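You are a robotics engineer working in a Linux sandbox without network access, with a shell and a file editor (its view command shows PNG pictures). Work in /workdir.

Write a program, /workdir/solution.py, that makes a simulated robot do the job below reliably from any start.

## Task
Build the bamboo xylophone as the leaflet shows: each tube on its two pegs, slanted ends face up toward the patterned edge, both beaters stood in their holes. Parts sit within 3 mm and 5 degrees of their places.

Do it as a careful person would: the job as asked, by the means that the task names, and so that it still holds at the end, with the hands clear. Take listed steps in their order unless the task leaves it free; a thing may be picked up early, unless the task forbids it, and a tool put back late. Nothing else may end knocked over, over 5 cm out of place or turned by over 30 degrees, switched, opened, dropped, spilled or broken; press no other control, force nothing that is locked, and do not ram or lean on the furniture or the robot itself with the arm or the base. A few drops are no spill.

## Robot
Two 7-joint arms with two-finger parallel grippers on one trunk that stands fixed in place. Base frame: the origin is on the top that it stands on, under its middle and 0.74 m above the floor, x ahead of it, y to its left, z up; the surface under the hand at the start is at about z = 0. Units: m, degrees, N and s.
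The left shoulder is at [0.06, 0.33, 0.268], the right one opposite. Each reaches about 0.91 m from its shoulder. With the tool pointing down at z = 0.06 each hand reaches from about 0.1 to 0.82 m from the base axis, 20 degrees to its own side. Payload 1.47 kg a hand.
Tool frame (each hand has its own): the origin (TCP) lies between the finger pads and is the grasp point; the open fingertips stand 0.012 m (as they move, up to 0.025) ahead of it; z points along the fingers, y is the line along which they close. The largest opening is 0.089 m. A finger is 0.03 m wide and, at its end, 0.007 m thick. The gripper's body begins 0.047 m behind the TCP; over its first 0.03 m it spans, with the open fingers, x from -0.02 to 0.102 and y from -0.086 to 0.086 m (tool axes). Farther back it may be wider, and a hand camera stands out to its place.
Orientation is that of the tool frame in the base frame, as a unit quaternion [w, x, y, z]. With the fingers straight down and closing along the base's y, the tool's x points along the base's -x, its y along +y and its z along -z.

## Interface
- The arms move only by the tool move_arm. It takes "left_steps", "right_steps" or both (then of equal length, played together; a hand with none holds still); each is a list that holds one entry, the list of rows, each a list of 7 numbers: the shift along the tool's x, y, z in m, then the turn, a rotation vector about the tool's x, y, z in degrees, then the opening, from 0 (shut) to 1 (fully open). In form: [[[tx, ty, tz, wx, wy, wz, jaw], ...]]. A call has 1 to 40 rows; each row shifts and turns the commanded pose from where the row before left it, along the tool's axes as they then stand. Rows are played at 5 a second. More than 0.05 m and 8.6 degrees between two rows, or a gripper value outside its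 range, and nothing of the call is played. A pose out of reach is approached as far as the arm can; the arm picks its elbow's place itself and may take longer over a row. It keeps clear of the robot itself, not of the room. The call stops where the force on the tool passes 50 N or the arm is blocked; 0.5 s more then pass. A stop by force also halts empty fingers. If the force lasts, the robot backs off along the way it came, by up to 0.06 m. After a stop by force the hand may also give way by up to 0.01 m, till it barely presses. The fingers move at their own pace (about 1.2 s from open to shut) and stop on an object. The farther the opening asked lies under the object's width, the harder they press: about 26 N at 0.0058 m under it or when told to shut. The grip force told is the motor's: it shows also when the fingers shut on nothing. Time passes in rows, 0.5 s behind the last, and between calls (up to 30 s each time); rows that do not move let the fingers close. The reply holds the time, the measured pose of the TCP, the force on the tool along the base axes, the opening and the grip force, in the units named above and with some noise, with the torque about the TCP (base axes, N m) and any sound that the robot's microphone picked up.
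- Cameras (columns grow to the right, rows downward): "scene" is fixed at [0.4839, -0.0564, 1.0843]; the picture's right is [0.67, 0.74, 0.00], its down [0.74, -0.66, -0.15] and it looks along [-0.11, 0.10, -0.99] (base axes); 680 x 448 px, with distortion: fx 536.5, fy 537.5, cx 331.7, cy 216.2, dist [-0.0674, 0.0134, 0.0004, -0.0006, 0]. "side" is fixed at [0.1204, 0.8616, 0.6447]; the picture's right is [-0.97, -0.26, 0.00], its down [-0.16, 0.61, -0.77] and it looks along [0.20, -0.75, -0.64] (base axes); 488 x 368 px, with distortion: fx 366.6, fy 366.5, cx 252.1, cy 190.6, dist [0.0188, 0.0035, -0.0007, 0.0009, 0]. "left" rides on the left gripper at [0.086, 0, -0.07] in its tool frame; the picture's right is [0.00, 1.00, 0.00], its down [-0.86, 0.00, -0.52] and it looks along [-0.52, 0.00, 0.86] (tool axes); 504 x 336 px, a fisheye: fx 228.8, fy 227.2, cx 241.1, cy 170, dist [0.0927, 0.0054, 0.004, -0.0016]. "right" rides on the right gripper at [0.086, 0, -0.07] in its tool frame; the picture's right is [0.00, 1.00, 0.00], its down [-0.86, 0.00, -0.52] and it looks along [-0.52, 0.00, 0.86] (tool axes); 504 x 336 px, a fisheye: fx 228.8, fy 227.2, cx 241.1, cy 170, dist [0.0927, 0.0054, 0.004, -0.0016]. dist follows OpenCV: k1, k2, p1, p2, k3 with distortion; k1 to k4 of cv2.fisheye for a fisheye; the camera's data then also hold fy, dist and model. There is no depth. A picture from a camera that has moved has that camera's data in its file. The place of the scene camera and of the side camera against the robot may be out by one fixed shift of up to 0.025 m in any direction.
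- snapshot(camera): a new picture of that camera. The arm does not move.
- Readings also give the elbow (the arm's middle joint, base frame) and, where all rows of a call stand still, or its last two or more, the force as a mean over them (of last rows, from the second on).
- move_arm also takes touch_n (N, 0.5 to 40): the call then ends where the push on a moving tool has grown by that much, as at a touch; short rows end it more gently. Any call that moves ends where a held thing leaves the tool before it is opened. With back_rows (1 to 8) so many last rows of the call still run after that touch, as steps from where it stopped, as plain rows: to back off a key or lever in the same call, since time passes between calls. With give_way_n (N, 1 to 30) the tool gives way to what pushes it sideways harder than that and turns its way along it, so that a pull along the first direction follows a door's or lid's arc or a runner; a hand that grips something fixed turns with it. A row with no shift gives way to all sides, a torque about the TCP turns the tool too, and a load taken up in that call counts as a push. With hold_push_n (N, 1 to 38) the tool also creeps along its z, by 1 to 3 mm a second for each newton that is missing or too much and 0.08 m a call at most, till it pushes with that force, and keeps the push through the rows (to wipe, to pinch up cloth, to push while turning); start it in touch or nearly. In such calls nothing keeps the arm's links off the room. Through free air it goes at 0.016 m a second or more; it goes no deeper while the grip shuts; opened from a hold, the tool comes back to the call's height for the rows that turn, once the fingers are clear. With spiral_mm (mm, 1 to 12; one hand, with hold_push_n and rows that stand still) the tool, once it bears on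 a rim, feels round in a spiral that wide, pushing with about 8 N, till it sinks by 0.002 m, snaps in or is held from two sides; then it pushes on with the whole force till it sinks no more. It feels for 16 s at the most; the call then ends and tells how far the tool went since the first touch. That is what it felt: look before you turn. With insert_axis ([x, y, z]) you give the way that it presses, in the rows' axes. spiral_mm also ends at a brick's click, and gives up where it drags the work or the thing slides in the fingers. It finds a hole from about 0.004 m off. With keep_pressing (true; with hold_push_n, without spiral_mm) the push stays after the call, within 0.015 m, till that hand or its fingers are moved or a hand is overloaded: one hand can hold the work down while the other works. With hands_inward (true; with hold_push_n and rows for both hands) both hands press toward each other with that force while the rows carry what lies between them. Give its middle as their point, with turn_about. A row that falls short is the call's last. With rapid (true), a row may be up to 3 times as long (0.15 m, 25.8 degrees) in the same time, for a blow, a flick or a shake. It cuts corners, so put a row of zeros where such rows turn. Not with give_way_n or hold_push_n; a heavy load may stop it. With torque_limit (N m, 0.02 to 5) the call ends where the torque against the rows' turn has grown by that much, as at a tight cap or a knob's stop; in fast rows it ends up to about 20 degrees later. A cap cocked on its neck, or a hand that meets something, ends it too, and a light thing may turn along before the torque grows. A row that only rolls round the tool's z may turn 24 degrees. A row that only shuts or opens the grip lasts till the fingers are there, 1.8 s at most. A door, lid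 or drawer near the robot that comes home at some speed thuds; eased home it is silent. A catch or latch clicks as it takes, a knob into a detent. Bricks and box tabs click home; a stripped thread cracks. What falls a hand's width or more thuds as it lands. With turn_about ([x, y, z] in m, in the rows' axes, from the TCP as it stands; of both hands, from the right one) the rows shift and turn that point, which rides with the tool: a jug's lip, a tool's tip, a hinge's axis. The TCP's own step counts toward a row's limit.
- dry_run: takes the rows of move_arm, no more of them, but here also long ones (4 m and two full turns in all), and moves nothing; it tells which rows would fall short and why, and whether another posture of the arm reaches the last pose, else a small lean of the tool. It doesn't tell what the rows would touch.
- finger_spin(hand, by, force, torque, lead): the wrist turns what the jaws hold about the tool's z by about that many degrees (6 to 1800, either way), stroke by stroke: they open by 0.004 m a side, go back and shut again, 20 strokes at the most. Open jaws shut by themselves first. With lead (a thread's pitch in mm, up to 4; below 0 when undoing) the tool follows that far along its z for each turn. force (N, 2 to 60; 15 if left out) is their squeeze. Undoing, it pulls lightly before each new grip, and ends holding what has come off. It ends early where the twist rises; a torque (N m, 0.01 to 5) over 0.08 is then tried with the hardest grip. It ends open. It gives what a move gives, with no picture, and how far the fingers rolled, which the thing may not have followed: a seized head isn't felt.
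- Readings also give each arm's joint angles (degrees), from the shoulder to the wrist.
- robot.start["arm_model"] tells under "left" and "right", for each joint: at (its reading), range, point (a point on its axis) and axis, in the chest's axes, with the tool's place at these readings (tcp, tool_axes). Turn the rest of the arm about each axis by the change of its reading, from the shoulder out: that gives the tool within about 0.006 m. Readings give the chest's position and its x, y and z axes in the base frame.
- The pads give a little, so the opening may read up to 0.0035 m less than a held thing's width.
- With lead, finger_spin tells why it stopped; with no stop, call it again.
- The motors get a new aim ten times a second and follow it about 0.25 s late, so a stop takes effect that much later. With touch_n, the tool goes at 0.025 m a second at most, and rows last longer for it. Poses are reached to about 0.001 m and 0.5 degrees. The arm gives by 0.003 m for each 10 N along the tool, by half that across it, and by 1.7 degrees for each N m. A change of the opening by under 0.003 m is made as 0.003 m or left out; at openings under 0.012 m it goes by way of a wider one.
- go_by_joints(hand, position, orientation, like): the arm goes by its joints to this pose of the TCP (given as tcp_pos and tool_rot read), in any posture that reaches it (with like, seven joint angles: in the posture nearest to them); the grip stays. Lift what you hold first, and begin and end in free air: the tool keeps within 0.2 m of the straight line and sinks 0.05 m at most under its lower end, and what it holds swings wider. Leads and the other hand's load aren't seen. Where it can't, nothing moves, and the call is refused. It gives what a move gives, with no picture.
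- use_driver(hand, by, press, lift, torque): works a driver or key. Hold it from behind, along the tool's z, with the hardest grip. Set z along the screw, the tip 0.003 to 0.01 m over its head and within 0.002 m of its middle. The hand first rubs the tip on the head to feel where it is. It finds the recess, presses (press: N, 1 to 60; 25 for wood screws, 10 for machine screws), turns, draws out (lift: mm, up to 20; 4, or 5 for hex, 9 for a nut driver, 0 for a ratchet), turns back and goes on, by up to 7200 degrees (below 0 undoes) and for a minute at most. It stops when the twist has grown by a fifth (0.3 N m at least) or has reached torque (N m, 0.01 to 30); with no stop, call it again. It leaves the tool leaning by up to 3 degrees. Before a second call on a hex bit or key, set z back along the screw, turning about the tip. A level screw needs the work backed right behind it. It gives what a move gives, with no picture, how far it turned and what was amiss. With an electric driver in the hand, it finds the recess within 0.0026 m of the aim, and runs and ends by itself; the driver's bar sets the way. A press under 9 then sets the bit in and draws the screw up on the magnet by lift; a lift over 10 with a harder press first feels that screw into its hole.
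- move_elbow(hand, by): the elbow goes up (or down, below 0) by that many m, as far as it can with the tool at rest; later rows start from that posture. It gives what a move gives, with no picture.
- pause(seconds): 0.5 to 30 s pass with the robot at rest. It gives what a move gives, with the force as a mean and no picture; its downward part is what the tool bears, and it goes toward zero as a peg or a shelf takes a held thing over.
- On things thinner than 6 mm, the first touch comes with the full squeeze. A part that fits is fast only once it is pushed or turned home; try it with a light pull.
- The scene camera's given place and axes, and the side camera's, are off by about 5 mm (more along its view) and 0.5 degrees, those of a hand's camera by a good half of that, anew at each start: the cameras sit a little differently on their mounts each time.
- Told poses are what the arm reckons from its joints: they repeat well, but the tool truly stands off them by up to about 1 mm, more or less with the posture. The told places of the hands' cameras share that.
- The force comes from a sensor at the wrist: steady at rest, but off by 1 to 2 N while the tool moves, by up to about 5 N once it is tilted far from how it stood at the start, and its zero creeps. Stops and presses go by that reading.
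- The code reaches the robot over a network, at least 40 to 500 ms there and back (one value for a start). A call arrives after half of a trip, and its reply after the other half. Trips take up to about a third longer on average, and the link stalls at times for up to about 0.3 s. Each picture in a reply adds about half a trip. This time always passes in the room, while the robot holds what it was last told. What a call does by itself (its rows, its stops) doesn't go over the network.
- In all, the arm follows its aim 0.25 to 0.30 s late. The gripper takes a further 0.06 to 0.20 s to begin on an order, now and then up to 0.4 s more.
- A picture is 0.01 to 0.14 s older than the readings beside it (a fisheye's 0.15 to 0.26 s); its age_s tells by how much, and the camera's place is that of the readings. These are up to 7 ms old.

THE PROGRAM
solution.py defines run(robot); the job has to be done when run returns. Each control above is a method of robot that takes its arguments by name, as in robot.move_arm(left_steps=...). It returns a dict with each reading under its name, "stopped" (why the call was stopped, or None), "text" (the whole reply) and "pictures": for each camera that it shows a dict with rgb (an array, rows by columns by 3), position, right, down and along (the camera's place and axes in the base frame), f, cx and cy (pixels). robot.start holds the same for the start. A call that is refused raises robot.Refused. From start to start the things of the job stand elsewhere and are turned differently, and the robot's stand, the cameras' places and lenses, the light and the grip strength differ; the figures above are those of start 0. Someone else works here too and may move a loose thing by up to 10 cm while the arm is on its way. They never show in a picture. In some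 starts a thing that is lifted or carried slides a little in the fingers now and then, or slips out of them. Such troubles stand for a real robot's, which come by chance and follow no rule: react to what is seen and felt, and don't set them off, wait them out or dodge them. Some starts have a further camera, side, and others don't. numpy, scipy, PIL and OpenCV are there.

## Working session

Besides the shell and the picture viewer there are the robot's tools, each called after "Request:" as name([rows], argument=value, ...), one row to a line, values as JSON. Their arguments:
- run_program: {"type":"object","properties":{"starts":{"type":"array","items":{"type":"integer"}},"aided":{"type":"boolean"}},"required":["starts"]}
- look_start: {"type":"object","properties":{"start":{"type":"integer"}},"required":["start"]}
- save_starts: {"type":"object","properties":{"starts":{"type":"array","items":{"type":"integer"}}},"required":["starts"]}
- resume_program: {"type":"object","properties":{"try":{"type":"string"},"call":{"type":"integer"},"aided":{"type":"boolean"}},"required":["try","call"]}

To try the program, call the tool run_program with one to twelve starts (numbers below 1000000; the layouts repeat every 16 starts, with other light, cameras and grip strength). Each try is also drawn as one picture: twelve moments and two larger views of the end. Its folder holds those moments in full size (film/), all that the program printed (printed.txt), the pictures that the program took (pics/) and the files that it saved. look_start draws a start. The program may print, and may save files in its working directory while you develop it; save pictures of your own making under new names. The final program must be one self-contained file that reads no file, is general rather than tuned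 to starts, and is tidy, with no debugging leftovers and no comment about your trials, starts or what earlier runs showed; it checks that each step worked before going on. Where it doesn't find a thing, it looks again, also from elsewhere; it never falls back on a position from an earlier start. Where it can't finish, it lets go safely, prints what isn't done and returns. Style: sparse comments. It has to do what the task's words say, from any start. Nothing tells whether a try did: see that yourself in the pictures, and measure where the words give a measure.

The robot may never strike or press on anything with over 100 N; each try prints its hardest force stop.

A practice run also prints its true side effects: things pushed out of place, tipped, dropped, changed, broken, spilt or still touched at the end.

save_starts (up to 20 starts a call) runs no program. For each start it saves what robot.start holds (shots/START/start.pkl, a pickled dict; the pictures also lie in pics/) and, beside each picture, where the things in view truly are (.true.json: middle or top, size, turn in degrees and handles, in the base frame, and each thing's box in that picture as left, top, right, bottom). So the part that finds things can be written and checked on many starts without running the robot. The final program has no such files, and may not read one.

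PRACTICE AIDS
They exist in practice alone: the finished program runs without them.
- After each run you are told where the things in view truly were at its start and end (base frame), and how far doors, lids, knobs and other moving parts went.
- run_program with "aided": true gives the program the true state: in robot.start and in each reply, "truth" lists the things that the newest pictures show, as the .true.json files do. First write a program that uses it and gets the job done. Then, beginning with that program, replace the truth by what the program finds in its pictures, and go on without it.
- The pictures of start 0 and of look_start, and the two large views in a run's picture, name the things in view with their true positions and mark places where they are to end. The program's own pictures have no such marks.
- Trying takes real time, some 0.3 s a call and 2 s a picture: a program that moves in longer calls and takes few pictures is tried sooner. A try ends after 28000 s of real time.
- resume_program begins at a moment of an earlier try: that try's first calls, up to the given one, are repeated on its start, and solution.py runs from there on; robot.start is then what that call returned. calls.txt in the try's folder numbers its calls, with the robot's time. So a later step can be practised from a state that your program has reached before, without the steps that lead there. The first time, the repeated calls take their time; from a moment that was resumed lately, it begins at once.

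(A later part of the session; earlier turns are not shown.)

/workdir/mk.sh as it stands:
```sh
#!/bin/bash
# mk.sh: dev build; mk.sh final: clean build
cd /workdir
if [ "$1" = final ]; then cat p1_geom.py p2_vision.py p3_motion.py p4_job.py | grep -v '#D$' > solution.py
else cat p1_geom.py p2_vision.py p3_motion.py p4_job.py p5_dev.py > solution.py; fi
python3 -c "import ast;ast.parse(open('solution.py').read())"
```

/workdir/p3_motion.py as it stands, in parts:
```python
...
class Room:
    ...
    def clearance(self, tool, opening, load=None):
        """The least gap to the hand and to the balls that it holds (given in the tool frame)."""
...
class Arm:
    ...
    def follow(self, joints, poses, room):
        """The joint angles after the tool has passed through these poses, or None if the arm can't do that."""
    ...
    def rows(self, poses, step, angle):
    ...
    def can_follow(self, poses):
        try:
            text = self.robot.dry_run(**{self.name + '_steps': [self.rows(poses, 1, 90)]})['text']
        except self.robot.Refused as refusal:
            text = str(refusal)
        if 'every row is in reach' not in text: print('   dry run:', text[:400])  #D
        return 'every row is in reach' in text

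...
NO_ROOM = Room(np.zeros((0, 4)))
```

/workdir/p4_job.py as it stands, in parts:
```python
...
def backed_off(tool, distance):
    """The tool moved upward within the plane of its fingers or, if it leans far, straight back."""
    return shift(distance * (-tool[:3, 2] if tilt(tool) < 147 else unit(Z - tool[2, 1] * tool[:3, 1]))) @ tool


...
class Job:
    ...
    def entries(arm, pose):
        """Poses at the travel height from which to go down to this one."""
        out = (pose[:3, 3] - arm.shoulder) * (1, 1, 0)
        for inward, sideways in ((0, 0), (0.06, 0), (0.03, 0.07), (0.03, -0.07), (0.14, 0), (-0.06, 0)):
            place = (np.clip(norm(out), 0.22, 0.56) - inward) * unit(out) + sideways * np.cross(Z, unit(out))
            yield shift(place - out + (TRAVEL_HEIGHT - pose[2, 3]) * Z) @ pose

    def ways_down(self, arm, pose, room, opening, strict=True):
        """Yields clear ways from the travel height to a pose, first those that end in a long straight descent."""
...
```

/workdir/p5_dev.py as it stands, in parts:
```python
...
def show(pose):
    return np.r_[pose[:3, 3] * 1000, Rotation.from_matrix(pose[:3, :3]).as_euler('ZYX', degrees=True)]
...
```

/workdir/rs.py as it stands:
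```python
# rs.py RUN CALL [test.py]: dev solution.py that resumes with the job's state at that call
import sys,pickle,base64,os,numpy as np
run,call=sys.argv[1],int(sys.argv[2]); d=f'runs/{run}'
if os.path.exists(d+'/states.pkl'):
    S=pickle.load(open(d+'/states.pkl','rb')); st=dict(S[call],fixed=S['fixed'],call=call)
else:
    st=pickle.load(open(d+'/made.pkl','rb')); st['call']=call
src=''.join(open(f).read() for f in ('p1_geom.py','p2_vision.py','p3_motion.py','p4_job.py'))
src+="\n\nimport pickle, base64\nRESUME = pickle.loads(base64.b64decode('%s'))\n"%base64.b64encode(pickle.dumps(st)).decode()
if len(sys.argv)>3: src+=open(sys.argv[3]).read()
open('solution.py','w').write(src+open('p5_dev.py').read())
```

```bash
cd /workdir && cat p2_vision.py
```

```text
# ---------------------------------------------------------------- seeing

def segment_gap(a, b, c, d):
    """Least distances between the segments a-b and c-d."""
    u, v, w = b - a, d - c, a - c
    uu, vv, uv, uw, vw = dot(u, u), dot(v, v), dot(u, v), dot(u, w), dot(v, w)
    s = np.clip((uv * vw - vv * uw) / np.maximum(uu * vv - uv ** 2, 1e-14), 0, 1)
    t = np.clip((uv * s + vw) / vv, 0, 1)
    s = np.clip((uv * t - uw) / uu, 0, 1)
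    return norm(w + s[..., None] * u - t[..., None] * v, axis=-1)


def fingertip(opening):
    """How far the fingertips stand ahead of the TCP."""
    return np.interp(opening, [0, 0.018, 0.03, 0.05, 0.07, 0.089], [0.0244, 0.0253, 0.0248, 0.0227, 0.0185, 0.012])


def finger_boxes(opening):
    """Fingers and their links in the tool frame, as rows of low and high corner."""
    inner, tip = opening / 2, fingertip(opening)
    boxes = np.array([[[-0.015, inner, tip - 0.009], [0.015, inner + 0.007, tip]],
                      [[-0.015, inner, tip - 0.041], [0.015, inner + 0.0135, tip - 0.009]],
                      [[-0.013, inner, tip - 0.055], [0.013, inner + 0.022, tip - 0.041]],
                      [[-0.013, 0.006, tip - 0.063], [0.013, inner + 0.036, tip - 0.055]],
                      [[-0.013, 0.006, -0.08], [0.013, min(inner + 0.052, 0.088), tip - 0.063]]])
    return np.vstack([boxes, np.sort(boxes * (1, -1, 1), axis=1)])


def tones(rgb):
    level = np.log((np.maximum(rgb, 0) + 0.08) / 1.08)
    return np.stack([level.mean(-1), level[..., 0] - level[..., 1], level[..., 1] - level[..., 2]], -1)


def misfit(tone, colour):
    return (((tone - PALETTE[colour, :3]) / PALETTE[colour, 3:]) ** 2).sum(-1)


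class View:
    """One picture of a hand camera, white balanced on the table."""

    def __init__(self, picture, tool, opening, mount):
        self.lens = {key: np.array(picture[key], float) for key in ('f', 'fy', 'cx', 'cy', 'dist')}
        self.tool, self.opening = tool, opening
        self.remount(mount)
        self.rgb = cv2.GaussianBlur(np.asarray(picture['rgb'], np.float32), (0, 0), 0.6)
        self.rgb /= self.white()
        self.odds = None

    def remount(self, mount):
        self.camera = self.tool @ mount
        self.eye = self.camera[:3, 3]

    def white(self):
        points = grid(np.arange(0.05, 0.5, 0.01), np.arange(-0.6, 0.6, 0.01), [0])
        seen = self.read(self.rgb, points[self.open_to(points)])
        if len(seen) < 50:
            seen = self.rgb[:200:4, ::4].reshape(-1, 3)
        tone = tones(seen / np.percentile(seen, 75))
        seen = seen[(norm(tone[:, 1:], axis=1) < 0.22) & (tone[:, 0] > -0.7)]
        for width in (0.2, 0.1):
            if len(seen) < 20:
                return np.median(self.rgb, (0, 1))
            white = np.median(seen, 0)
            seen = seen[norm(tones(seen / white) * (0.4, 1, 1), axis=1) < width]
        return white

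    def project(self, points):
        x, y, z = np.moveaxis((points - self.eye) @ self.camera[:3, :3], -1, 0)
        r = np.hypot(x, y)
        angle = np.arctan2(r, z)
        scale = angle * np.polyval(np.r_[self.lens['dist'][::-1], 1], np.minimum(angle, 1.4) ** 2) / np.maximum(r, 1e-9)
        return self.lens['f'] * scale * x + self.lens['cx'], self.lens['fy'] * scale * y + self.lens['cy']

    def read(self, image, points):
        u, v = self.project(points)
        u, v = np.clip(u, 0, image.shape[1] - 1.001), np.clip(v, 0, image.shape[0] - 1.001)
        i, j = v.astype(int), u.astype(int)
        a, b = (v - i)[..., None], (u - j)[..., None]
        return (image[i, j] * (1 - b) + image[i, j + 1] * b) * (1 - a) + (image[i + 1, j] * (1 - b) + image[i + 1, j + 1] * b) * a

    def open_to(self, points):
        """Which points lie in the picture and are not behind the fingers."""
        u, v = self.project(points)
        if not hasattr(self, 'mask'):
            self.mask = np.zeros(self.rgb.shape[:2], np.uint8)
            self.mask[4:-16, 4:-4] = 1
            rows, columns = np.indices(self.mask.shape)
            self.mask[np.hypot(columns - self.lens['cx'], rows - self.lens['cy']) > 1.15 * self.lens['f']] = 0
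            for box in finger_boxes(self.opening):
                corners = grid(*box.T)
                edges = np.vstack([corners + t * (corners[k] - corners) for k in range(8) for t in (0, 0.25, 0.5)])
                hull = cv2.convexHull(np.int32(np.c_[self.project(apply(self.tool, edges))].round()))
                cv2.fillConvexPoly(self.mask, hull, 0)
                cv2.polylines(self.mask, [hull], True, 0, 5)
        height, width = self.mask.shape
        return self.mask[np.clip(v, 0, height - 1).astype(int), np.clip(u, 0, width - 1).astype(int)] > 0

    def colours(self):
        """For each pixel, how likely each colour is."""
        if self.odds is None:
            tone = tones(self.rgb)
            odds = np.stack([np.exp(-0.5 * misfit(tone, k)) for k in range(NAMES.index('hole'))], -1)
            self.odds = np.float32(odds / (odds.sum(-1, keepdims=True) + 0.004))
        return self.odds

    def ignoring(self, rods):
        """A copy in which these rods have no colour."""
        view, kept = copy(self), np.ones(self.rgb.shape[:2], np.uint8)
        for rod in rods:
            for point in between(rod[:3], rod[3:6], 0.004):
                radius = (rod[6] + 0.002) * self.lens['f'] / norm(point - self.eye) + 1.5
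                cv2.circle(kept, [int(round(value)) for value in self.project(point)], int(radius), 0, -1)
        view.odds = self.colours() * kept[..., None]
        return view

    def outline(self, shape, pose, others):
        """Points on the edges that a part shows, with the direction across each, its colour and its group."""
        eye = apply(inv(pose), self.eye)
        point, along, out, face, other = np.split(shape.marks[:, :15], 5, axis=1)
        sight = unit(eye - point)
        shown = (dot(face, sight) > np.where(other.any(1), 0, 0.3)) != (dot(other, sight) > 0)
        rows = [np.c_[point, along, out, shape.marks[:, 15:]][shown]]
        for rod in shape.rods:
            axis, radius = unit(rod[3:6] - rod[:3]), rod[6]
            middle = between(rod[:3], rod[3:6], 0.004)
            across = eye - rod[:3] - dot(eye - rod[:3], axis) * axis
            if norm(across) > 0.2 * norm(eye - middle.mean(0)):
                lean = radius / norm(across)
                for side in (1, -1):
                    out = side * np.cross(axis, unit(across)) * np.sqrt(max(1 - lean ** 2, 0)) + lean * unit(across)
                    rows.append(np.c_[middle + radius * out, np.tile(np.r_[axis, out, rod[7], 0], (len(middle), 1))])
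        rows = np.vstack(rows)
        point, along, out = apply(pose, rows[:, :3]), rows[:, 3:6] @ pose[:3, :3].T, rows[:, 6:9] @ pose[:3, :3].T
        sight = unit(self.eye - point)
        across = np.cross(along, sight)
        shown = self.open_to(point) & (norm(across, axis=1) > 0.3 * norm(along, axis=1))
        for rods, skip, margin in ((placed_rods(shape, pose), 0.012, -0.0015), (others, 0, 0.001)):
            near = (point + skip * sight)[shown, None]
            shown[shown] = (segment_gap(near, self.eye, rods[:, :3], rods[:, 3:6]) > rods[:, 6] + margin).all(1)
        across = unit(across) * np.sign(dot(across, out))[:, None]
        return point[shown], across[shown], rows[shown, 9].astype(int), rows[shown, 10].astype(int)

    def edges(self, point, across, colour, reach):
        """How many pixels outward the edge of that colour lies from each point (NaN if there is none)."""
        pixel = norm(point - self.eye, axis=1) / self.lens['f']
        steps = np.arange(-reach - 2, reach + 2.1, 0.5)
        rgb = self.read(self.rgb, point[:, None] + steps[:, None] * (pixel[:, None] * across)[:, None])
        mix = rgb @ np.array([[0.1, 1, 0], [0.2, -1, 1], [0.05, 0, -1]])
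        slope = norm(mix[:, 6:-2] - mix[:, 2:-6], axis=-1)
        wrong = np.sqrt(misfit(tones(rgb), colour[:, None]))
        inside, outside = np.minimum(wrong[:, :-8], wrong[:, 1:-7]), np.maximum(wrong[:, 8:], wrong[:, 7:-1])
        worth = np.sqrt(slope) * np.clip(outside - inside, 0, 1.5) / (1 + (inside / 2.5) ** 4) / (1 + (steps[4:-4] / reach) ** 2)
        peak = (slope[:, 1:-1] >= slope[:, :-2]) & (slope[:, 1:-1] > slope[:, 2:]) & (slope[:, 1:-1] > 0.025)
        rows, best = np.arange(len(point)), np.argmax(worth[:, 1:-1] * peak, 1) + 1
        a, b, c = slope[rows, best - 1], slope[rows, best], slope[rows, best + 1]
        offset = steps[best + 4] + 0.25 * (a - c) / np.minimum(a - 2 * b + c, -1e-9)
        return np.where(peak[rows, best - 1] & (worth[rows, best] > 0.04), offset, np.nan), pixel


NO_RODS = np.zeros((0, 8))


def placed_rods(shape, pose):
    return np.c_[apply(pose, shape.rods[:, :3]), apply(pose, shape.rods[:, 3:6]), shape.rods[:, 6:]]


def solve(slopes, offsets, spreads, start, noise):
    """Robust least squares for a step; each unknown already lies `start` from where it is expected."""
    step = np.zeros(len(spreads))
    for width in (4, 2, 1, 0.6, 0.6):
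        weight = 1 / (1 + ((offsets - slopes @ step) / width) ** 2) ** 2 / noise ** 2
        step = np.linalg.solve(slopes.T @ (slopes * weight[:, None]) + np.diag(1 / spreads ** 2),
                               slopes.T @ (weight * offsets) - start / spreads ** 2)
    return step, offsets - slopes @ step


def measure(view, shape, pose, others, reach, pivot):
    """Edge offsets, how they change as the part moves about a pivot and with each colour's bias, and their groups."""
    point, across, colour, group = view.outline(shape, pose, others)
    offset, pixel = view.edges(point, across, colour, reach)
    local, across = apply(inv(pivot), point), across @ pivot[:3, :3]
    slopes = np.c_[across, np.radians(np.cross(local, across))] / pixel[:, None]
    return offset, slopes, np.eye(len(NAMES))[colour], group


def nudged(pose, pivot, step):
    return pose @ pivot @ shift(step[:3]) @ turn(step[3:6]) @ inv(pivot)


def fit(shape, pose, views, spreads, others=NO_RODS, members=(), pivot=None, reaches=(9, 5, 3, 2, 2)):
    """The pose at which a part's edges meet those in the pictures, and the share found of each group of edges.

    The spreads (mm and degrees) say how far off the given pose may be, in the axes of the pivot, a frame on the part.
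    Members are shapes with their poses on the part.
    """
    pivot = shift(shape.centre) if pivot is None else pivot
    spreads = np.r_[np.array(spreads[:3]) / 1000, spreads[3:], [0.2] * len(NAMES)]
    moved, pieces = np.zeros(len(spreads)), [(shape, np.eye(4)), *members]
    for reach in reaches:
        rods = [placed_rods(piece, pose @ place) for piece, place in pieces]
        data = [measure(view, piece, pose @ place, np.vstack([others] + rods[:k] + rods[k + 1:]), reach, pose @ pivot)
                for view in views for k, (piece, place) in enumerate(pieces)]
        offset, slopes, biases, group = map(np.concatenate, zip(*data))
        found = ~np.isnan(offset)
        step, rest = solve(np.c_[slopes, biases][found], offset[found], spreads, moved, max(0.5, 0.05 * found.sum() ** 0.5))
        moved[:6] += step[:6]
        pose = nudged(pose, pivot, step)
    found[found] = abs(rest) < 0.9
    return pose, np.array([found[group == g].sum() / ((group == g).sum() + 3) for g in range(3)])


def track(shape, starts, views, spreads, others=NO_RODS, pivot=None):
    """Fits a part from each start until it stays put. The first start wins unless another fits clearly better."""
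    fits = []
    for pose in starts:
        for _ in range(5):
            last, (pose, found) = pose, fit(shape, pose, views, spreads, others, pivot=pivot)
            if abs(apply(pose - last, shape.balls[:, :3])).max() < 0.001:
                break
        fits.append((found[0] * (1 + found[2]) + found[1] + 0.15 * (not fits), pose, found))
    return max(fits, key=lambda item: item[0])[1:]


def centres(shape, poses):
    return poses[..., :3, :3] @ shape.centre + poses[..., :3, 3]


def twists(shape, rolls):
    """Turns of a part about its long axis, as it lies and end for end."""
    flips = np.eye(4), turn(Y * 180)
    return [shift(shape.centre) @ flip @ turn(shape.spine * roll) @ shift(-shape.centre) for flip in flips for roll in rolls]


def odds_at(points, colours, views):
    """How likely it is that each row of points has these colours; near views count most."""
    total, count = np.zeros(points.shape[:2]), np.full(points.shape[:2], 1e-3)
    for view in views:
        near = view.open_to(points[:, ::5]).any(1)
        u, v = view.project(points[near])
        odds = view.colours()
        i, j = np.clip(v + 0.5, 0, odds.shape[0] - 1).astype(int), np.clip(u + 0.5, 0, odds.shape[1] - 1).astype(int)
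        sure = view.mask[i, j] / dot(points[near] - view.eye, points[near] - view.eye) ** 2
        total[near] += sure * odds[i, j, colours]
        count[near] += sure
    return total / count


def likeness(shape, poses, views):
    """How well the colours in the pictures agree with the part at each of these poses."""
    scores = [[]]
    for batch in np.array_split(poses, len(poses) // 4000 + 1):
        points = shape.spots[:, :3] @ batch[:, :3, :3].transpose(0, 2, 1) + batch[:, None, :3, 3]
        scores.append(odds_at(points, shape.spots[:, 3].astype(int), views) @ shape.spots[:, 4])
    return np.concatenate(scores)


def coloured_points(colour, views, heights, step):
    points = grid(*[np.arange(low, high, step) for low, high in TABLE.T], heights)
    return points[odds_at(points[:, None], NAMES.index(colour), views)[:, 0] > 0.25]


def best_places(shape, views, poses, spreads):
    """The three likeliest places near these poses, best first, with their scores."""
    scores, found = likeness(shape, poses, views), []
    while len(found) < 6 and scores.max(initial=0) > 0.1:
        pose = poses[np.argmax(scores)]
        scores[norm(centres(shape, poses) - centres(shape, pose), axis=1) < 0.025] = 0
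        for size in (1, 1, 0.5, 0.5, 0.25, 0.25):
            steps, middle = RANDOM.normal(size=(250, 6)) * spreads * size, centres(shape, pose)
            trials = np.r_[[pose], shift(middle + steps[:, :3]) @ turn(steps[:, 3:]) @ shift(-middle) @ pose]
            if spreads[2]:
                trials = np.r_[trials, pose @ twists(shape, range(0, 360, 10))]
            score = likeness(shape, trials, views)
            pose = trials[np.argmax(score)]
        found.append((score.max(), pose))
    return sorted(found, key=lambda item: -item[0])[:3]


def search_level(shape, views, height, step):
    """Searches for a part that lies level with its centre at a known height."""
    seeds = coloured_points(shape.colour, views, [height], step)
    poses = shift(seeds)[:, None] @ turn(grid([0], [0], range(0, 360, 10))) @ shift(-shape.centre)
    return best_places(shape, views, poses.reshape(-1, 4, 4), np.array([step, step, 0, 0, 0, 6]))


def search_fallen(shape, views, others, near, radius, count=60000):
    """Searches for a part in any attitude, most closely around a point. The others are the rods of the known parts."""
    views = [view.ignoring(others[others[:, 7] == NAMES.index(shape.colour)]) for view in views]
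    seeds = coloured_points(shape.colour, views, np.arange(0.007, 0.15, 0.006), 0.006)
    if not len(seeds):
        return []
    weight = 1 / (1 + (norm((seeds - near)[:, :2], axis=1) / radius) ** 4)
    seeds = RANDOM.choice(seeds, count, p=weight / weight.sum())
    yaw, roll = RANDOM.uniform(-180, 180, (2, count, 1))
    pitch = RANDOM.normal(size=(count, 1)) * RANDOM.choice([3, 15, 60], (count, 1))
    level = inv(frame(shape.centre, shape.spine, np.cross(shape.spine, Y)))
    poses = shift(seeds) @ turn(Z * yaw) @ turn(Y * pitch) @ turn(X * roll) @ level
    return best_places(shape, views, poses, np.array([0.004] * 3 + [4] * 3))


def calibrate(shape, pose, mount, groups):
    """How a hand camera truly sits on its mount, from views of one flat thing that lies on the table.

    The views of a group differ only in the wrist's roll, so they share the arm's own small error.
    """
    spreads = np.r_[0.01, 0.01, 0.0002, 0.03, 0.03, 5, [0.003] * 3, [0.4] * 3, [0.2] * len(NAMES),
                    np.tile([0.0006] * 3 + [0.1] * 3, len(groups))]
    moved, pivot = np.zeros(len(spreads)), shift(shape.centre)
    for reach in (9, 6, 4, 2, 2, 2):
        offsets, rows = [], []
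        for k, group in enumerate(groups):
            seen = nudged(pose, pivot, moved[-6 * len(groups):][6 * k:])
            for view in group:
                view.remount(mount)
                offset, slopes, biases, _ = measure(view, shape, seen, NO_RODS, reach, seen @ pivot)
                relative = inv(view.camera) @ seen @ pivot
                push, twist = slopes[:, :3] @ relative[:3, :3].T, slopes[:, 3:] @ relative[:3, :3].T
                offsets.append(offset)
                rows.append(np.c_[slopes, -push, -twist - np.radians(np.cross(relative[:3, 3], push)), biases,
                                  np.kron(np.eye(len(groups))[k], slopes)])
        offset, rows = np.concatenate(offsets), np.vstack(rows)
        found = ~np.isnan(offset)
        step, rest = solve(rows[found], offset[found], spreads, moved, 0.2)
        step[12:12 + len(NAMES)] = 0
        moved += step
        pose, mount = nudged(pose, pivot, step), mount @ shift(step[6:9]) @ turn(step[9:12])
    print('   groups', (moved[-6 * len(groups):].reshape(-1, 6) * ([1000] * 3 + [1] * 3))[-2:].ravel(), np.median(abs(rest)))  #D
    return mount, pose, (abs(rest) < 0.6).sum() / max(len(offset), 1)


def contrast(shape, poses, views):
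    """How sharply the brightness changes across a leaflet's edges at each of these poses. Its plate shows only from behind."""
    rotations, plate = poses[:, :3, :3].transpose(0, 2, 1), shape.marks[:, 16] > 0
    points, along = shape.marks[:, :3] @ rotations + poses[:, None, :3, 3], shape.marks[:, 3:6] @ rotations
    total, count = np.zeros((2, *points.shape[:2]))
    for view in views:
        level = np.log(view.rgb.mean(-1, keepdims=True) + 0.1)
        facing = dot(shape.marks[:1, 9:12] @ rotations, unit(view.eye - points[:, :1]))
        seen = view.open_to(points) & np.where(plate, facing < 0.05, abs(facing) > 0.08)
        point, sight = points[seen], points[seen] - view.eye
        step = 2 * np.maximum(norm(sight, axis=1, keepdims=True), 0.5) / view.lens['f']
        across = step * unit(np.cross(along[seen], sight))
        change = [abs(view.read(level, point + d) - view.read(level, point - d))[:, 0] for d in (across, np.cross(across, unit(sight)))]
        total[seen] += np.clip((change[0] - 2 * change[1]) / 0.1, 0, 1)
        count[seen] += 1
    total, count = (values.reshape(len(poses), 7, 10).sum(2) for values in (total, count))
    weight = np.where(plate[::10], 0.6 * count / (count + 5), 1)
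    return np.exp(dot(weight, np.log(total / (count + 2) + 0.03)) / weight.sum(1))


def straight_lines(view, height, cell=0.002):
    """The ends of the long straight lines in a picture, supposing that they lie at this height."""
    corner = np.array([0, view.eye[1] - 0.45, height])
    points = corner + cell * grid(range(375), range(450), [0])
    flat = np.clip(150 * view.read(view.rgb, points).mean(-1), 0, 255).reshape(375, 450)
    lines = cv2.createLineSegmentDetector().detect(np.uint8(flat.T))[0]
    lines = [] if lines is None else corner + cell * lines.reshape(-1, 2, 2) @ np.eye(2, 3)
    return [(a, b) for a, b in lines if 0.1 < norm(b - a) < 0.44 and view.open_to((a + b) / 2)]


def find_leaflets(shape, views, taken):
    """Each long straight line is tried as a leaflet's top edge and as its foot. None can stand on points that are taken."""
    poses, found, leaflets = [], [], []
    for view, edge, side in product(views, (LEAFLET_TOP, LEAFLET_FOOT), (1, -1)):
        for a, b in straight_lines(view, edge[2]):
            slides = np.arange(norm(b - a) / 2 - 0.22, 0.22 - norm(b - a) / 2, 0.008)[:, None]
            poses += [pose for pose in frame((a + b) / 2, side * (b - a), Z) @ shift(slides * X - edge) if 0.15 < pose[0, 3] < 0.8]
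    poses, steps = np.reshape(poses, (-1, 4, 4)), grid(*[(0, 1, -1)] * 3)
    scores = np.concatenate([contrast(shape, batch, views) for batch in np.array_split(poses, len(poses) // 3000 + 1)])
    while len(found) < 30 and scores.max(initial=0) > 0.15:
        pose = poses[np.argmax(scores)]
        scores[norm((poses - pose)[:, :2].reshape(-1, 8), axis=1) < 0.06] = 0
        for size in (2, 1, 1, 0.5):
            trials = pose @ shift(size * steps * (0.003, 0.002, 0)) @ turn(size * steps * (0, 0, 0.6))
            score = contrast(shape, trials, views)
            pose = trials[np.argmax(score)]
        covers = (abs(apply(inv(pose), taken)[:, :2]) < (0.19, 0.075)).all(1).any()
        found.append((0 if covers else score.max(), pose))
    for score, pose in sorted(found, key=lambda item: -item[0]):
        if all(gap(pose, other)[0] > 0.4 for other in leaflets): print('   leaflet', round(score, 2), show(pose))  #D
        if score > 0.42 and all(gap(pose, other)[0] > 0.4 for other in leaflets):
            leaflets.append(pose)
    return leaflets
```

```bash
cd /workdir && grep -n "could not be lifted" runs/043_start68/dev.txt | head -3; awk '/== yellow tube/{f=1} f{print; n++} n>60{exit}' runs/043_start68/dev.txt | cut -c1-260
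```

```text
210:the left arm could not be lifted; looking again
223:the left arm could not be lifted; looking again
236:the left arm could not be lifted; looking again
== yellow tube 577.2 464.5
   options 48 26
   plan True left [  0.   -0.   19.3  -0.    0.  180. ] 0.87 [ 80.73  -9.49  -1.24 103.87  -0.26  85.59  58.  ] [ 52.34  50.33   3.24  54.42  -4.81  72.17 -55.11] height 0.16
   [pic 72 c331 t=594]   check yellow tube [-0.46  0.15  0.19 -0.04  0.09  3.74] [0.93 0.91 0.92] [-0.38  0.31  0.19]
   [pic 73 c334 t=599]   check yellow tube [-0.12  0.12  0.42  0.04 -0.04 -0.02] [0.94 0.91 0.92] [-0.07  0.15  0.42]
   at pick [ 1.    0.38 -0.48  0.15  0.07  0.13] [-0.3  0.1 -0.3]
   gripped 0.018 [-0.4  0.2 -0.4] [ 0.83  0.23 -0.18  0.15  0.07  0.13]
   [pic 74 c341 t=609]   held [-0.37 -0.13  0.32 -0.6  -0.24 -0.02] [0.94 0.91 0.84] 0.018
   [pic 75 c345 t=617]   held [-0.29 -0.01  0.37  0.08  0.37 -0.13] [0.94 0.91 0.89] 0.018
   base board 7 [ 0.09  0.06  0.67 -0.29  0.09  0.01] [0.79 0.68 0.8 ]
   align [ 0.15  0.47 35.42  0.36 -0.32  0.4 ]
   [pic 76 c348 t=620]   held [-0.11 -0.02  0.15  0.    0.04 -0.03] [0.94 0.91 0.92] 0.018
   base board 7 [-0.13  0.01  0.17  0.08  0.01  0.01] [0.86 0.62 0.76]
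   align [ 0.33  0.51 26.8  -0.12 -0.2  -0.  ]
   down 0.0 0.0 [ 0.61 -0.45  0.6 ] [-0.4  0.5  0.3] stopped in row 21 (left hand): the force on the tool changed by as much as was a
   [pic 77 c352 t=628]   held [-0.06  0.01  0.12  0.05  0.   -0.58] [0.9  0.91 0.92] 0.018
   is at [ 0.42  0.76  0.72 -0.07 -0.21  0.58]
   [pic 78 c356 t=634]   base board 8 [ 0.38  0.02  0.06 -0.03 -0.02 -0.03] [0.84 0.6  0.81]
   base board 0 [-0.71  0.46 -0.73  0.1  -0.08  0.03] [0.77 0.   0.  ]
   check yellow tube [ 0.52  1.27  0.95 -0.12 -0.55  0.11] [0.95 0.86 0.92] [ 1.01 -0.94  0.95]
== orange tube 583.8 634.4
   options 12 4
   plan True right [ -0.    0.   19.3 180.    0.  180. ] 2.3 [  74.56   18.74    0.62   69.47   -0.23   91.76 -138.  ] [ 52.85   1.43 -41.82 125.91   1.31  53.17 -58.8 ] height 0.17
   no planned way up
   off [  75.52 -118.05  174.19    0.09    0.     -0.  ] None
   no planned way up
   off [ 106.35 -166.94  164.99    0.09    0.     -0.  ] None
   no planned way up
   off [ 149.02 -102.6   159.93    0.09    0.     -0.  ] None
   no planned way up
   off [  29.87 -177.05  155.95    0.09    0.09   -0.07] None
   no planned way up
   off [ 147.17 -229.69  147.58    0.09    0.     -0.  ] None
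   no planned way up
   off [ 39.23 -59.66 143.1    0.09   0.16   0.03] None
the left arm could not be lifted; looking again
   no planned way up
   off [  69.04 -111.28  139.64    0.      0.07    0.09] None
   no planned way up
   off [ 101.06 -160.72  135.35    0.      0.04    0.25] None
   no planned way up
   off [143.66 -96.58 132.98   0.     0.04   0.25] None
   no planned way up
   off [  24.39 -171.41  128.6     0.      0.04    0.25] None
   no planned way up
   off [ 142.47 -224.32  120.39    0.      0.07    0.51] None
   no planned way up
   off [ 33.49 -55.08 116.61   0.     0.14   0.6 ] None
the left arm could not be lifted; looking again
   no planned way up
   off [  66.19 -102.77  114.57    0.      0.     -0.  ] None
   no planned way up
   off [  98.03 -152.59  111.38    0.      0.     -0.  ] None
   no planned way up
   off [139.24 -88.12 102.03   0.     0.26   0.38] None
   no planned way up
   off [  20.84 -162.22   98.95    0.      0.26    0.38] None
   no planned way up
   off [ 138.64 -215.8    96.98    0.      0.26    0.38] None
   no planned way up
   off [ 29.94 -46.67  91.27   0.     0.26   0.38] None
```

```bash
cd /workdir && cat t13.py; grep -n "" runs/043_start68/calls.txt | sed -n 352,366p | cut -c1-200; cat > t14.py <<'EOF'
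def TEST(j):
    arm = j.arms[1]
    print(' pose', show(arm.pose), arm.joints, 'aim', show(arm.aim))
    room = j.room()
    print(' clearance', room.clearance(arm.aim, arm.jaw))
    for way in j.ways_down(arm, arm.aim, room, arm.jaw, strict=False):
        print(' way', [show(p)[:3] for p in way], arm.follow(arm.joints, way[::-1], room), arm.follow(arm.joints, way[::-1], NO_ROOM))
        print('  ', arm.can_follow(way[::-1]))
    for entry in j.entries(arm, arm.aim):
        print(arm.robot.dry_run(left_steps=[arm.rows([backed_off(arm.aim, 0.03), entry], 1, 90)])['text'][:400])
    print(arm.robot.move_arm(left_steps=[arm.rows([backed_off(arm.aim, 0.03), entry], 0.035, 7)], touch_n=8)['text'])
    raise SystemExit
EOF
python3 rs.py 043_start68 356 t14.py
```

```text
def TEST(j):
    r=j.arms[0].robot
    for a in j.arms: print(a.name, show(a.pose), a.joints)
    old=Arm.read
    def read(self, reply):
        s=old(self, reply); print('>>', self.name, show(self.pose), self.joints, self.force, s and s[:300]); return s
    Arm.read=read
    j.take_turn(j.arms[0])
    r.snapshot(camera='scene'); r.snapshot(camera='left')
    raise SystemExit
352:352 628.8 s snapshot
353:353 631.0 s move_arm
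354:354 633.0 s move_arm
355:355 634.4 s pause
356:356 634.8 s snapshot
357:357 637.0 s move_arm
358:358 638.5 s move_arm
359:359 639.7 s move_arm
360:360 641.1 s move_arm
361:361 642.3 s move_arm
362:362 643.4 s move_arm
363:363 644.5 s move_arm
364:364 645.6 s move_arm
365:365 646.6 s move_arm
366:366 647.7 s move_arm
```

Request:
resume_program(try="043_start68", call=356)

```text
start 68: the program ran to its end; ended at 649 s after 32 calls; force stops 0; side effects: none; picture: runs/044_start68/film.png
truly, at the start (base frame, m): xylophone board middle [0.439, -0.217, 0.009], turned -21.0 degrees; trestle middle [0.345, -0.519, 0.07], turned -90.0 degrees; beater middle [0.346, -0.394, 0.063], turned -90.0 degrees; trestle middle [0.393, -0.519, 0.07], turned -90.0 degrees; beater middle [0.394, -0.394, 0.063], turned -90.0 degrees; pink banded bamboo tube middle [0.314, 0.089, 0.009], turned -97.0 degrees; purple banded bamboo tube middle [0.114, -0.481, 0.009], turned 107.0 degrees; blue banded bamboo tube middle [0.169, -0.171, 0.009], turned -81.0 degrees; teal banded bamboo tube middle [0.132, 0.115, 0.009], turned 77.0 degrees; green banded bamboo tube middle [0.2, -0.62, 0.009], turned -162.0 degrees; yellow banded bamboo tube middle [0.138, -0.09, 0.009], turned 69.0 degrees; orange banded bamboo tube middle [0.232, 0.315, 0.009], turned 123.0 degrees; red banded bamboo tube middle [0.194, 0.018, 0.009], turned 97.0 degrees; xylophone leaflet middle [0.556, 0.161, 0.133], turned -88.0 degrees; grooved post middle [0.715, -0.025, 0.073], turned 90.0 degrees; grooved post middle [0.715, 0.015, 0.073], turned 90.0 degrees
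truly, at the end (base frame, m): xylophone board middle [0.439, -0.217, 0.009], turned -21.0 degrees; trestle middle [0.455, -0.18, 0.07], turned -14.0 degrees; beater middle [0.346, -0.394, 0.063], turned -90.0 degrees; trestle middle [0.427, -0.255, 0.07], turned -28.0 degrees; beater middle [0.394, -0.394, 0.063], turned -90.0 degrees; pink banded bamboo tube middle [0.348, -0.183, 0.066], turned -21.0 degrees; purple banded bamboo tube middle [0.375, -0.192, 0.074], turned -21.0 degrees; blue banded bamboo tube middle [0.401, -0.203, 0.082], turned -21.0 degrees; teal banded bamboo tube middle [0.427, -0.212, 0.09], turned -21.0 degrees; green banded bamboo tube middle [0.453, -0.222, 0.098], turned -21.0 degrees; yellow banded bamboo tube middle [0.479, -0.232, 0.106], turned -21.0 degrees; orange banded bamboo tube middle [0.232, 0.315, 0.009], turned 123.0 degrees; red banded bamboo tube middle [0.194, 0.018, 0.009], turned 97.0 degrees; lantern base middle [0.7, -0.2, 0.011], turned 90.0 degrees; spindle middle [0.715, -0.065, 0.047], turned 90.0 degrees; grooved post middle [0.715, -0.025, 0.073], turned 90.0 degrees
right_moment: [-0.08, 0.02, 0.0]
right_gripper_width: 0.0228
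right_finger_force: 0.1
right_joint angles: [-99.3, 4.5, 2.1, 74.6, -0.1, 100.8, -0.1]
right_elbow: [0.0499, -0.4049, 0.5559]
left joints allow a turn about the tool's z of: [120.0, -240.0]
chest position: [0.0002, -0.0002, 0.268]
chest axes: [[1.0, 0.0, 0.0], [0.0, 1.0, 0.0], [0.0, 0.0, 1.0]]
cpu 0 pics 0
```

```bash
cd /workdir && cut -c1-420 runs/044_start68/dev.txt | head -90; ./mk.sh
```

```text
 pose [ 479.3  -232.4   175.8  -110.78   -0.09  179.93] [ 51.   59.    6.8  36.   -5.7  85.3 -55.8] aim [ 479.45 -232.62  176.   -110.68   -0.09  179.93]
 clearance 0.02800261448916666
 way [array([ 394.72, -118.96,  370.  ]), array([ 479.52, -232.64,  236.  ]), array([ 479.45, -232.62,  176.  ])] None None
   dry run: left hand would fall short: row 2 (row 2: the arm is stretched; short by 0.04 m and 0.0 degrees; another posture of the arm reaches the last pose)
   False
 way [array([358.85, -70.86, 370.  ]), array([ 479.52, -232.64,  236.  ]), array([ 479.45, -232.62,  176.  ])] None None
   dry run: left hand would fall short: row 2 (row 2: the arm is stretched; short by 0.04 m and 0.0 degrees; another posture of the arm reaches the last pose)
   False
 way [array([432.9 , -53.07, 370.  ]), array([ 479.52, -232.64,  236.  ]), array([ 479.45, -232.62,  176.  ])] None None
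   dry run: left hand would fall short: row 2 (row 2: the arm is stretched; short by 0.04 m and 0.0 degrees; another posture of the arm reaches the last pose)
   False
 way [array([ 320.66, -136.75,  370.  ]), array([ 479.52, -232.64,  236.  ]), array([ 479.45, -232.62,  176.  ])] None None
   dry run: left hand would fall short: row 2 (row 2: the arm is stretched; short by 0.04 m and 0.0 degrees; another posture of the arm reaches the last pose)
   False
 way [array([311.04,  -6.72, 370.  ]), array([ 479.52, -232.64,  236.  ]), array([ 479.45, -232.62,  176.  ])] None None
   dry run: left hand would fall short: row 2 (row 2: the arm is stretched; short by 0.04 m and 0.0 degrees; another posture of the arm reaches the last pose)
   False
 way [array([ 430.58, -167.06,  370.  ]), array([ 479.52, -232.64,  236.  ]), array([ 479.45, -232.62,  176.  ])] None None
   dry run: left hand would fall short: row 2, 3 (row 2: the arm is stretched; short by 0.04 m and 0.0 degrees; another posture of the arm reaches the last pose)
   False
 way [array([ 394.72, -118.96,  370.  ]), array([ 479.61, -232.68,  326.  ]), array([ 479.45, -232.62,  176.  ])] None None
   dry run: left hand would fall short: row 2, 3 (row 2: the arm is stretched; short by 0.132 m and 0.0 degrees; another posture of the arm reaches the last pose)
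   False
 way [array([358.85, -70.86, 370.  ]), array([ 479.61, -232.68,  326.  ]), array([ 479.45, -232.62,  176.  ])] None None
   dry run: left hand would fall short: row 2, 3 (row 2: the arm is stretched; short by 0.132 m and 0.0 degrees; another posture of the arm reaches the last pose)
   False
 way [array([432.9 , -53.07, 370.  ]), array([ 479.61, -232.68,  326.  ]), array([ 479.45, -232.62,  176.  ])] None None
   dry run: left hand would fall short: row 2, 3 (row 2: the arm is stretched; short by 0.132 m and 0.0 degrees; another posture of the arm reaches the last pose)
   False
 way [array([ 320.66, -136.75,  370.  ]), array([ 479.61, -232.68,  326.  ]), array([ 479.45, -232.62,  176.  ])] None None
   dry run: left hand would fall short: row 2, 3 (row 2: the arm is stretched; short by 0.132 m and 0.0 degrees; another posture of the arm reaches the last pose)
   False
 way [array([311.04,  -6.72, 370.  ]), array([ 479.61, -232.68,  326.  ]), array([ 479.45, -232.62,  176.  ])] None None
   dry run: left hand would fall short: row 2, 3 (row 2: the arm is stretched; short by 0.132 m and 0.0 degrees; another posture of the arm reaches the last pose)
   False
 way [array([ 430.58, -167.06,  370.  ]), array([ 479.61, -232.68,  326.  ]), array([ 479.45, -232.62,  176.  ])] None None
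   dry run: left hand would fall short: row 2, 3 (row 2: the arm is stretched; short by 0.132 m and 0.0 degrees; another posture of the arm reaches the last pose)
   False
 way [array([ 394.72, -118.96,  370.  ]), array([ 479.47, -232.63,  196.  ]), array([ 479.45, -232.62,  176.  ])] None None
   True
 way [array([358.85, -70.86, 370.  ]), array([ 479.47, -232.63,  196.  ]), array([ 479.45, -232.62,  176.  ])] None None
   True
 way [array([432.9 , -53.07, 370.  ]), array([ 479.47, -232.63,  196.  ]), array([ 479.45, -232.62,  176.  ])] None None
   True
 way [array([ 320.66, -136.75,  370.  ]), array([ 479.47, -232.63,  196.  ]), array([ 479.45, -232.62,  176.  ])] None None
   True
 way [array([311.04,  -6.72, 370.  ]), array([ 479.47, -232.63,  196.  ]), array([ 479.45, -232.62,  176.  ])] None None
   True
 way [array([ 430.58, -167.06,  370.  ]), array([ 479.47, -232.63,  196.  ]), array([ 479.45, -232.62,  176.  ])] None None
   True
 way [array([ 394.72, -118.96,  370.  ]), array([ 479.45, -232.62,  176.  ]), array([ 479.45, -232.62,  176.  ])] None None
   True
 way [array([358.85, -70.86, 370.  ]), array([ 479.45, -232.62,  176.  ]), array([ 479.45, -232.62,  176.  ])] None None
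   True
 way [array([432.9 , -53.07, 370.  ]), array([ 479.45, -232.62,  176.  ]), array([ 479.45, -232.62,  176.  ])] None None
   True
 way [array([ 320.66, -136.75,  370.  ]), array([ 479.45, -232.62,  176.  ]), array([ 479.45, -232.62,  176.  ])] None None
   True
 way [array([311.04,  -6.72, 370.  ]), array([ 479.45, -232.62,  176.  ]), array([ 479.45, -232.62,  176.  ])] None None
   True
 way [array([ 430.58, -167.06,  370.  ]), array([ 479.45, -232.62,  176.  ]), array([ 479.45, -232.62,  176.  ])] None None
   True
left hand would fall short: row 1 (row 1: the arm is stretched; short by 0.01 m and 0.0 degrees; another posture of the arm reaches the last pose)
left hand would fall short: row 1 (row 1: the arm is stretched; short by 0.01 m and 0.0 degrees; another posture of the arm reaches the last pose)
left hand would fall short: row 1 (row 1: the arm is stretched; short by 0.01 m and 0.0 degrees; another posture of the arm reaches the last pose)
left hand would fall short: row 1 (row 1: the arm is stretched; short by 0.01 m and 0.0 degrees; another posture of the arm reaches the last pose)
left hand would fall short: row 1 (row 1: the arm is stretched; short by 0.01 m and 0.0 degrees; another posture of the arm reaches the last pose)
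left hand would fall short: row 1 (row 1: the arm is stretched; short by 0.01 m and 0.0 degrees; another posture of the arm reaches the last pose)
t: 648.5
left_tcp_pos: [0.4786, -0.2313, 0.1958]
left_tool_rot: [-0.001, -0.568, 0.823, 0.0]
left_wrist_force: [-0.2, 0.2, -0.1]
left_moment: [-0.03, -0.03, 0.0]
left_gripper_width: 0.0228
left_finger_force: 0.1
left_joint angles: [52.3, 67.1, 6.2, 17.8, -5.5, 95.3, -56.6]
left_elbow: [0.2329, 0.0969, 0.3342]
left hand out of reach, approached as far as the arm can: row 1 (row 1: the arm is stretched; short by 0.01 m and 0.0 degrees)
right_tcp_pos: [-0.0001, -0.7997, 0.4497]
right_tool_rot: [0.001, -0.662, 0.75, -0.001]
right_wrist_force: [0.1, 0.4, 0.5]
right_moment: [-0.08, 0.02, 0.0]
right_gripper_width: 0.0228
right_finger_force: 0.1
right_joint angles: [-99.3, 4.5, 2.1, 74.6, -0.1, 100.8, -0.1]
right_elbow: [0.0499, -0.4049, 0.5559]
left joints allow a turn about the tool's z of: [120.0, -240.0]
chest position: [0.0002, -0.0002, 0.268]
chest axes: [[1.0, 0.0, 0.0], [0.0, 1.0, 0.0], [0.0, 0.0, 1.0]]
```

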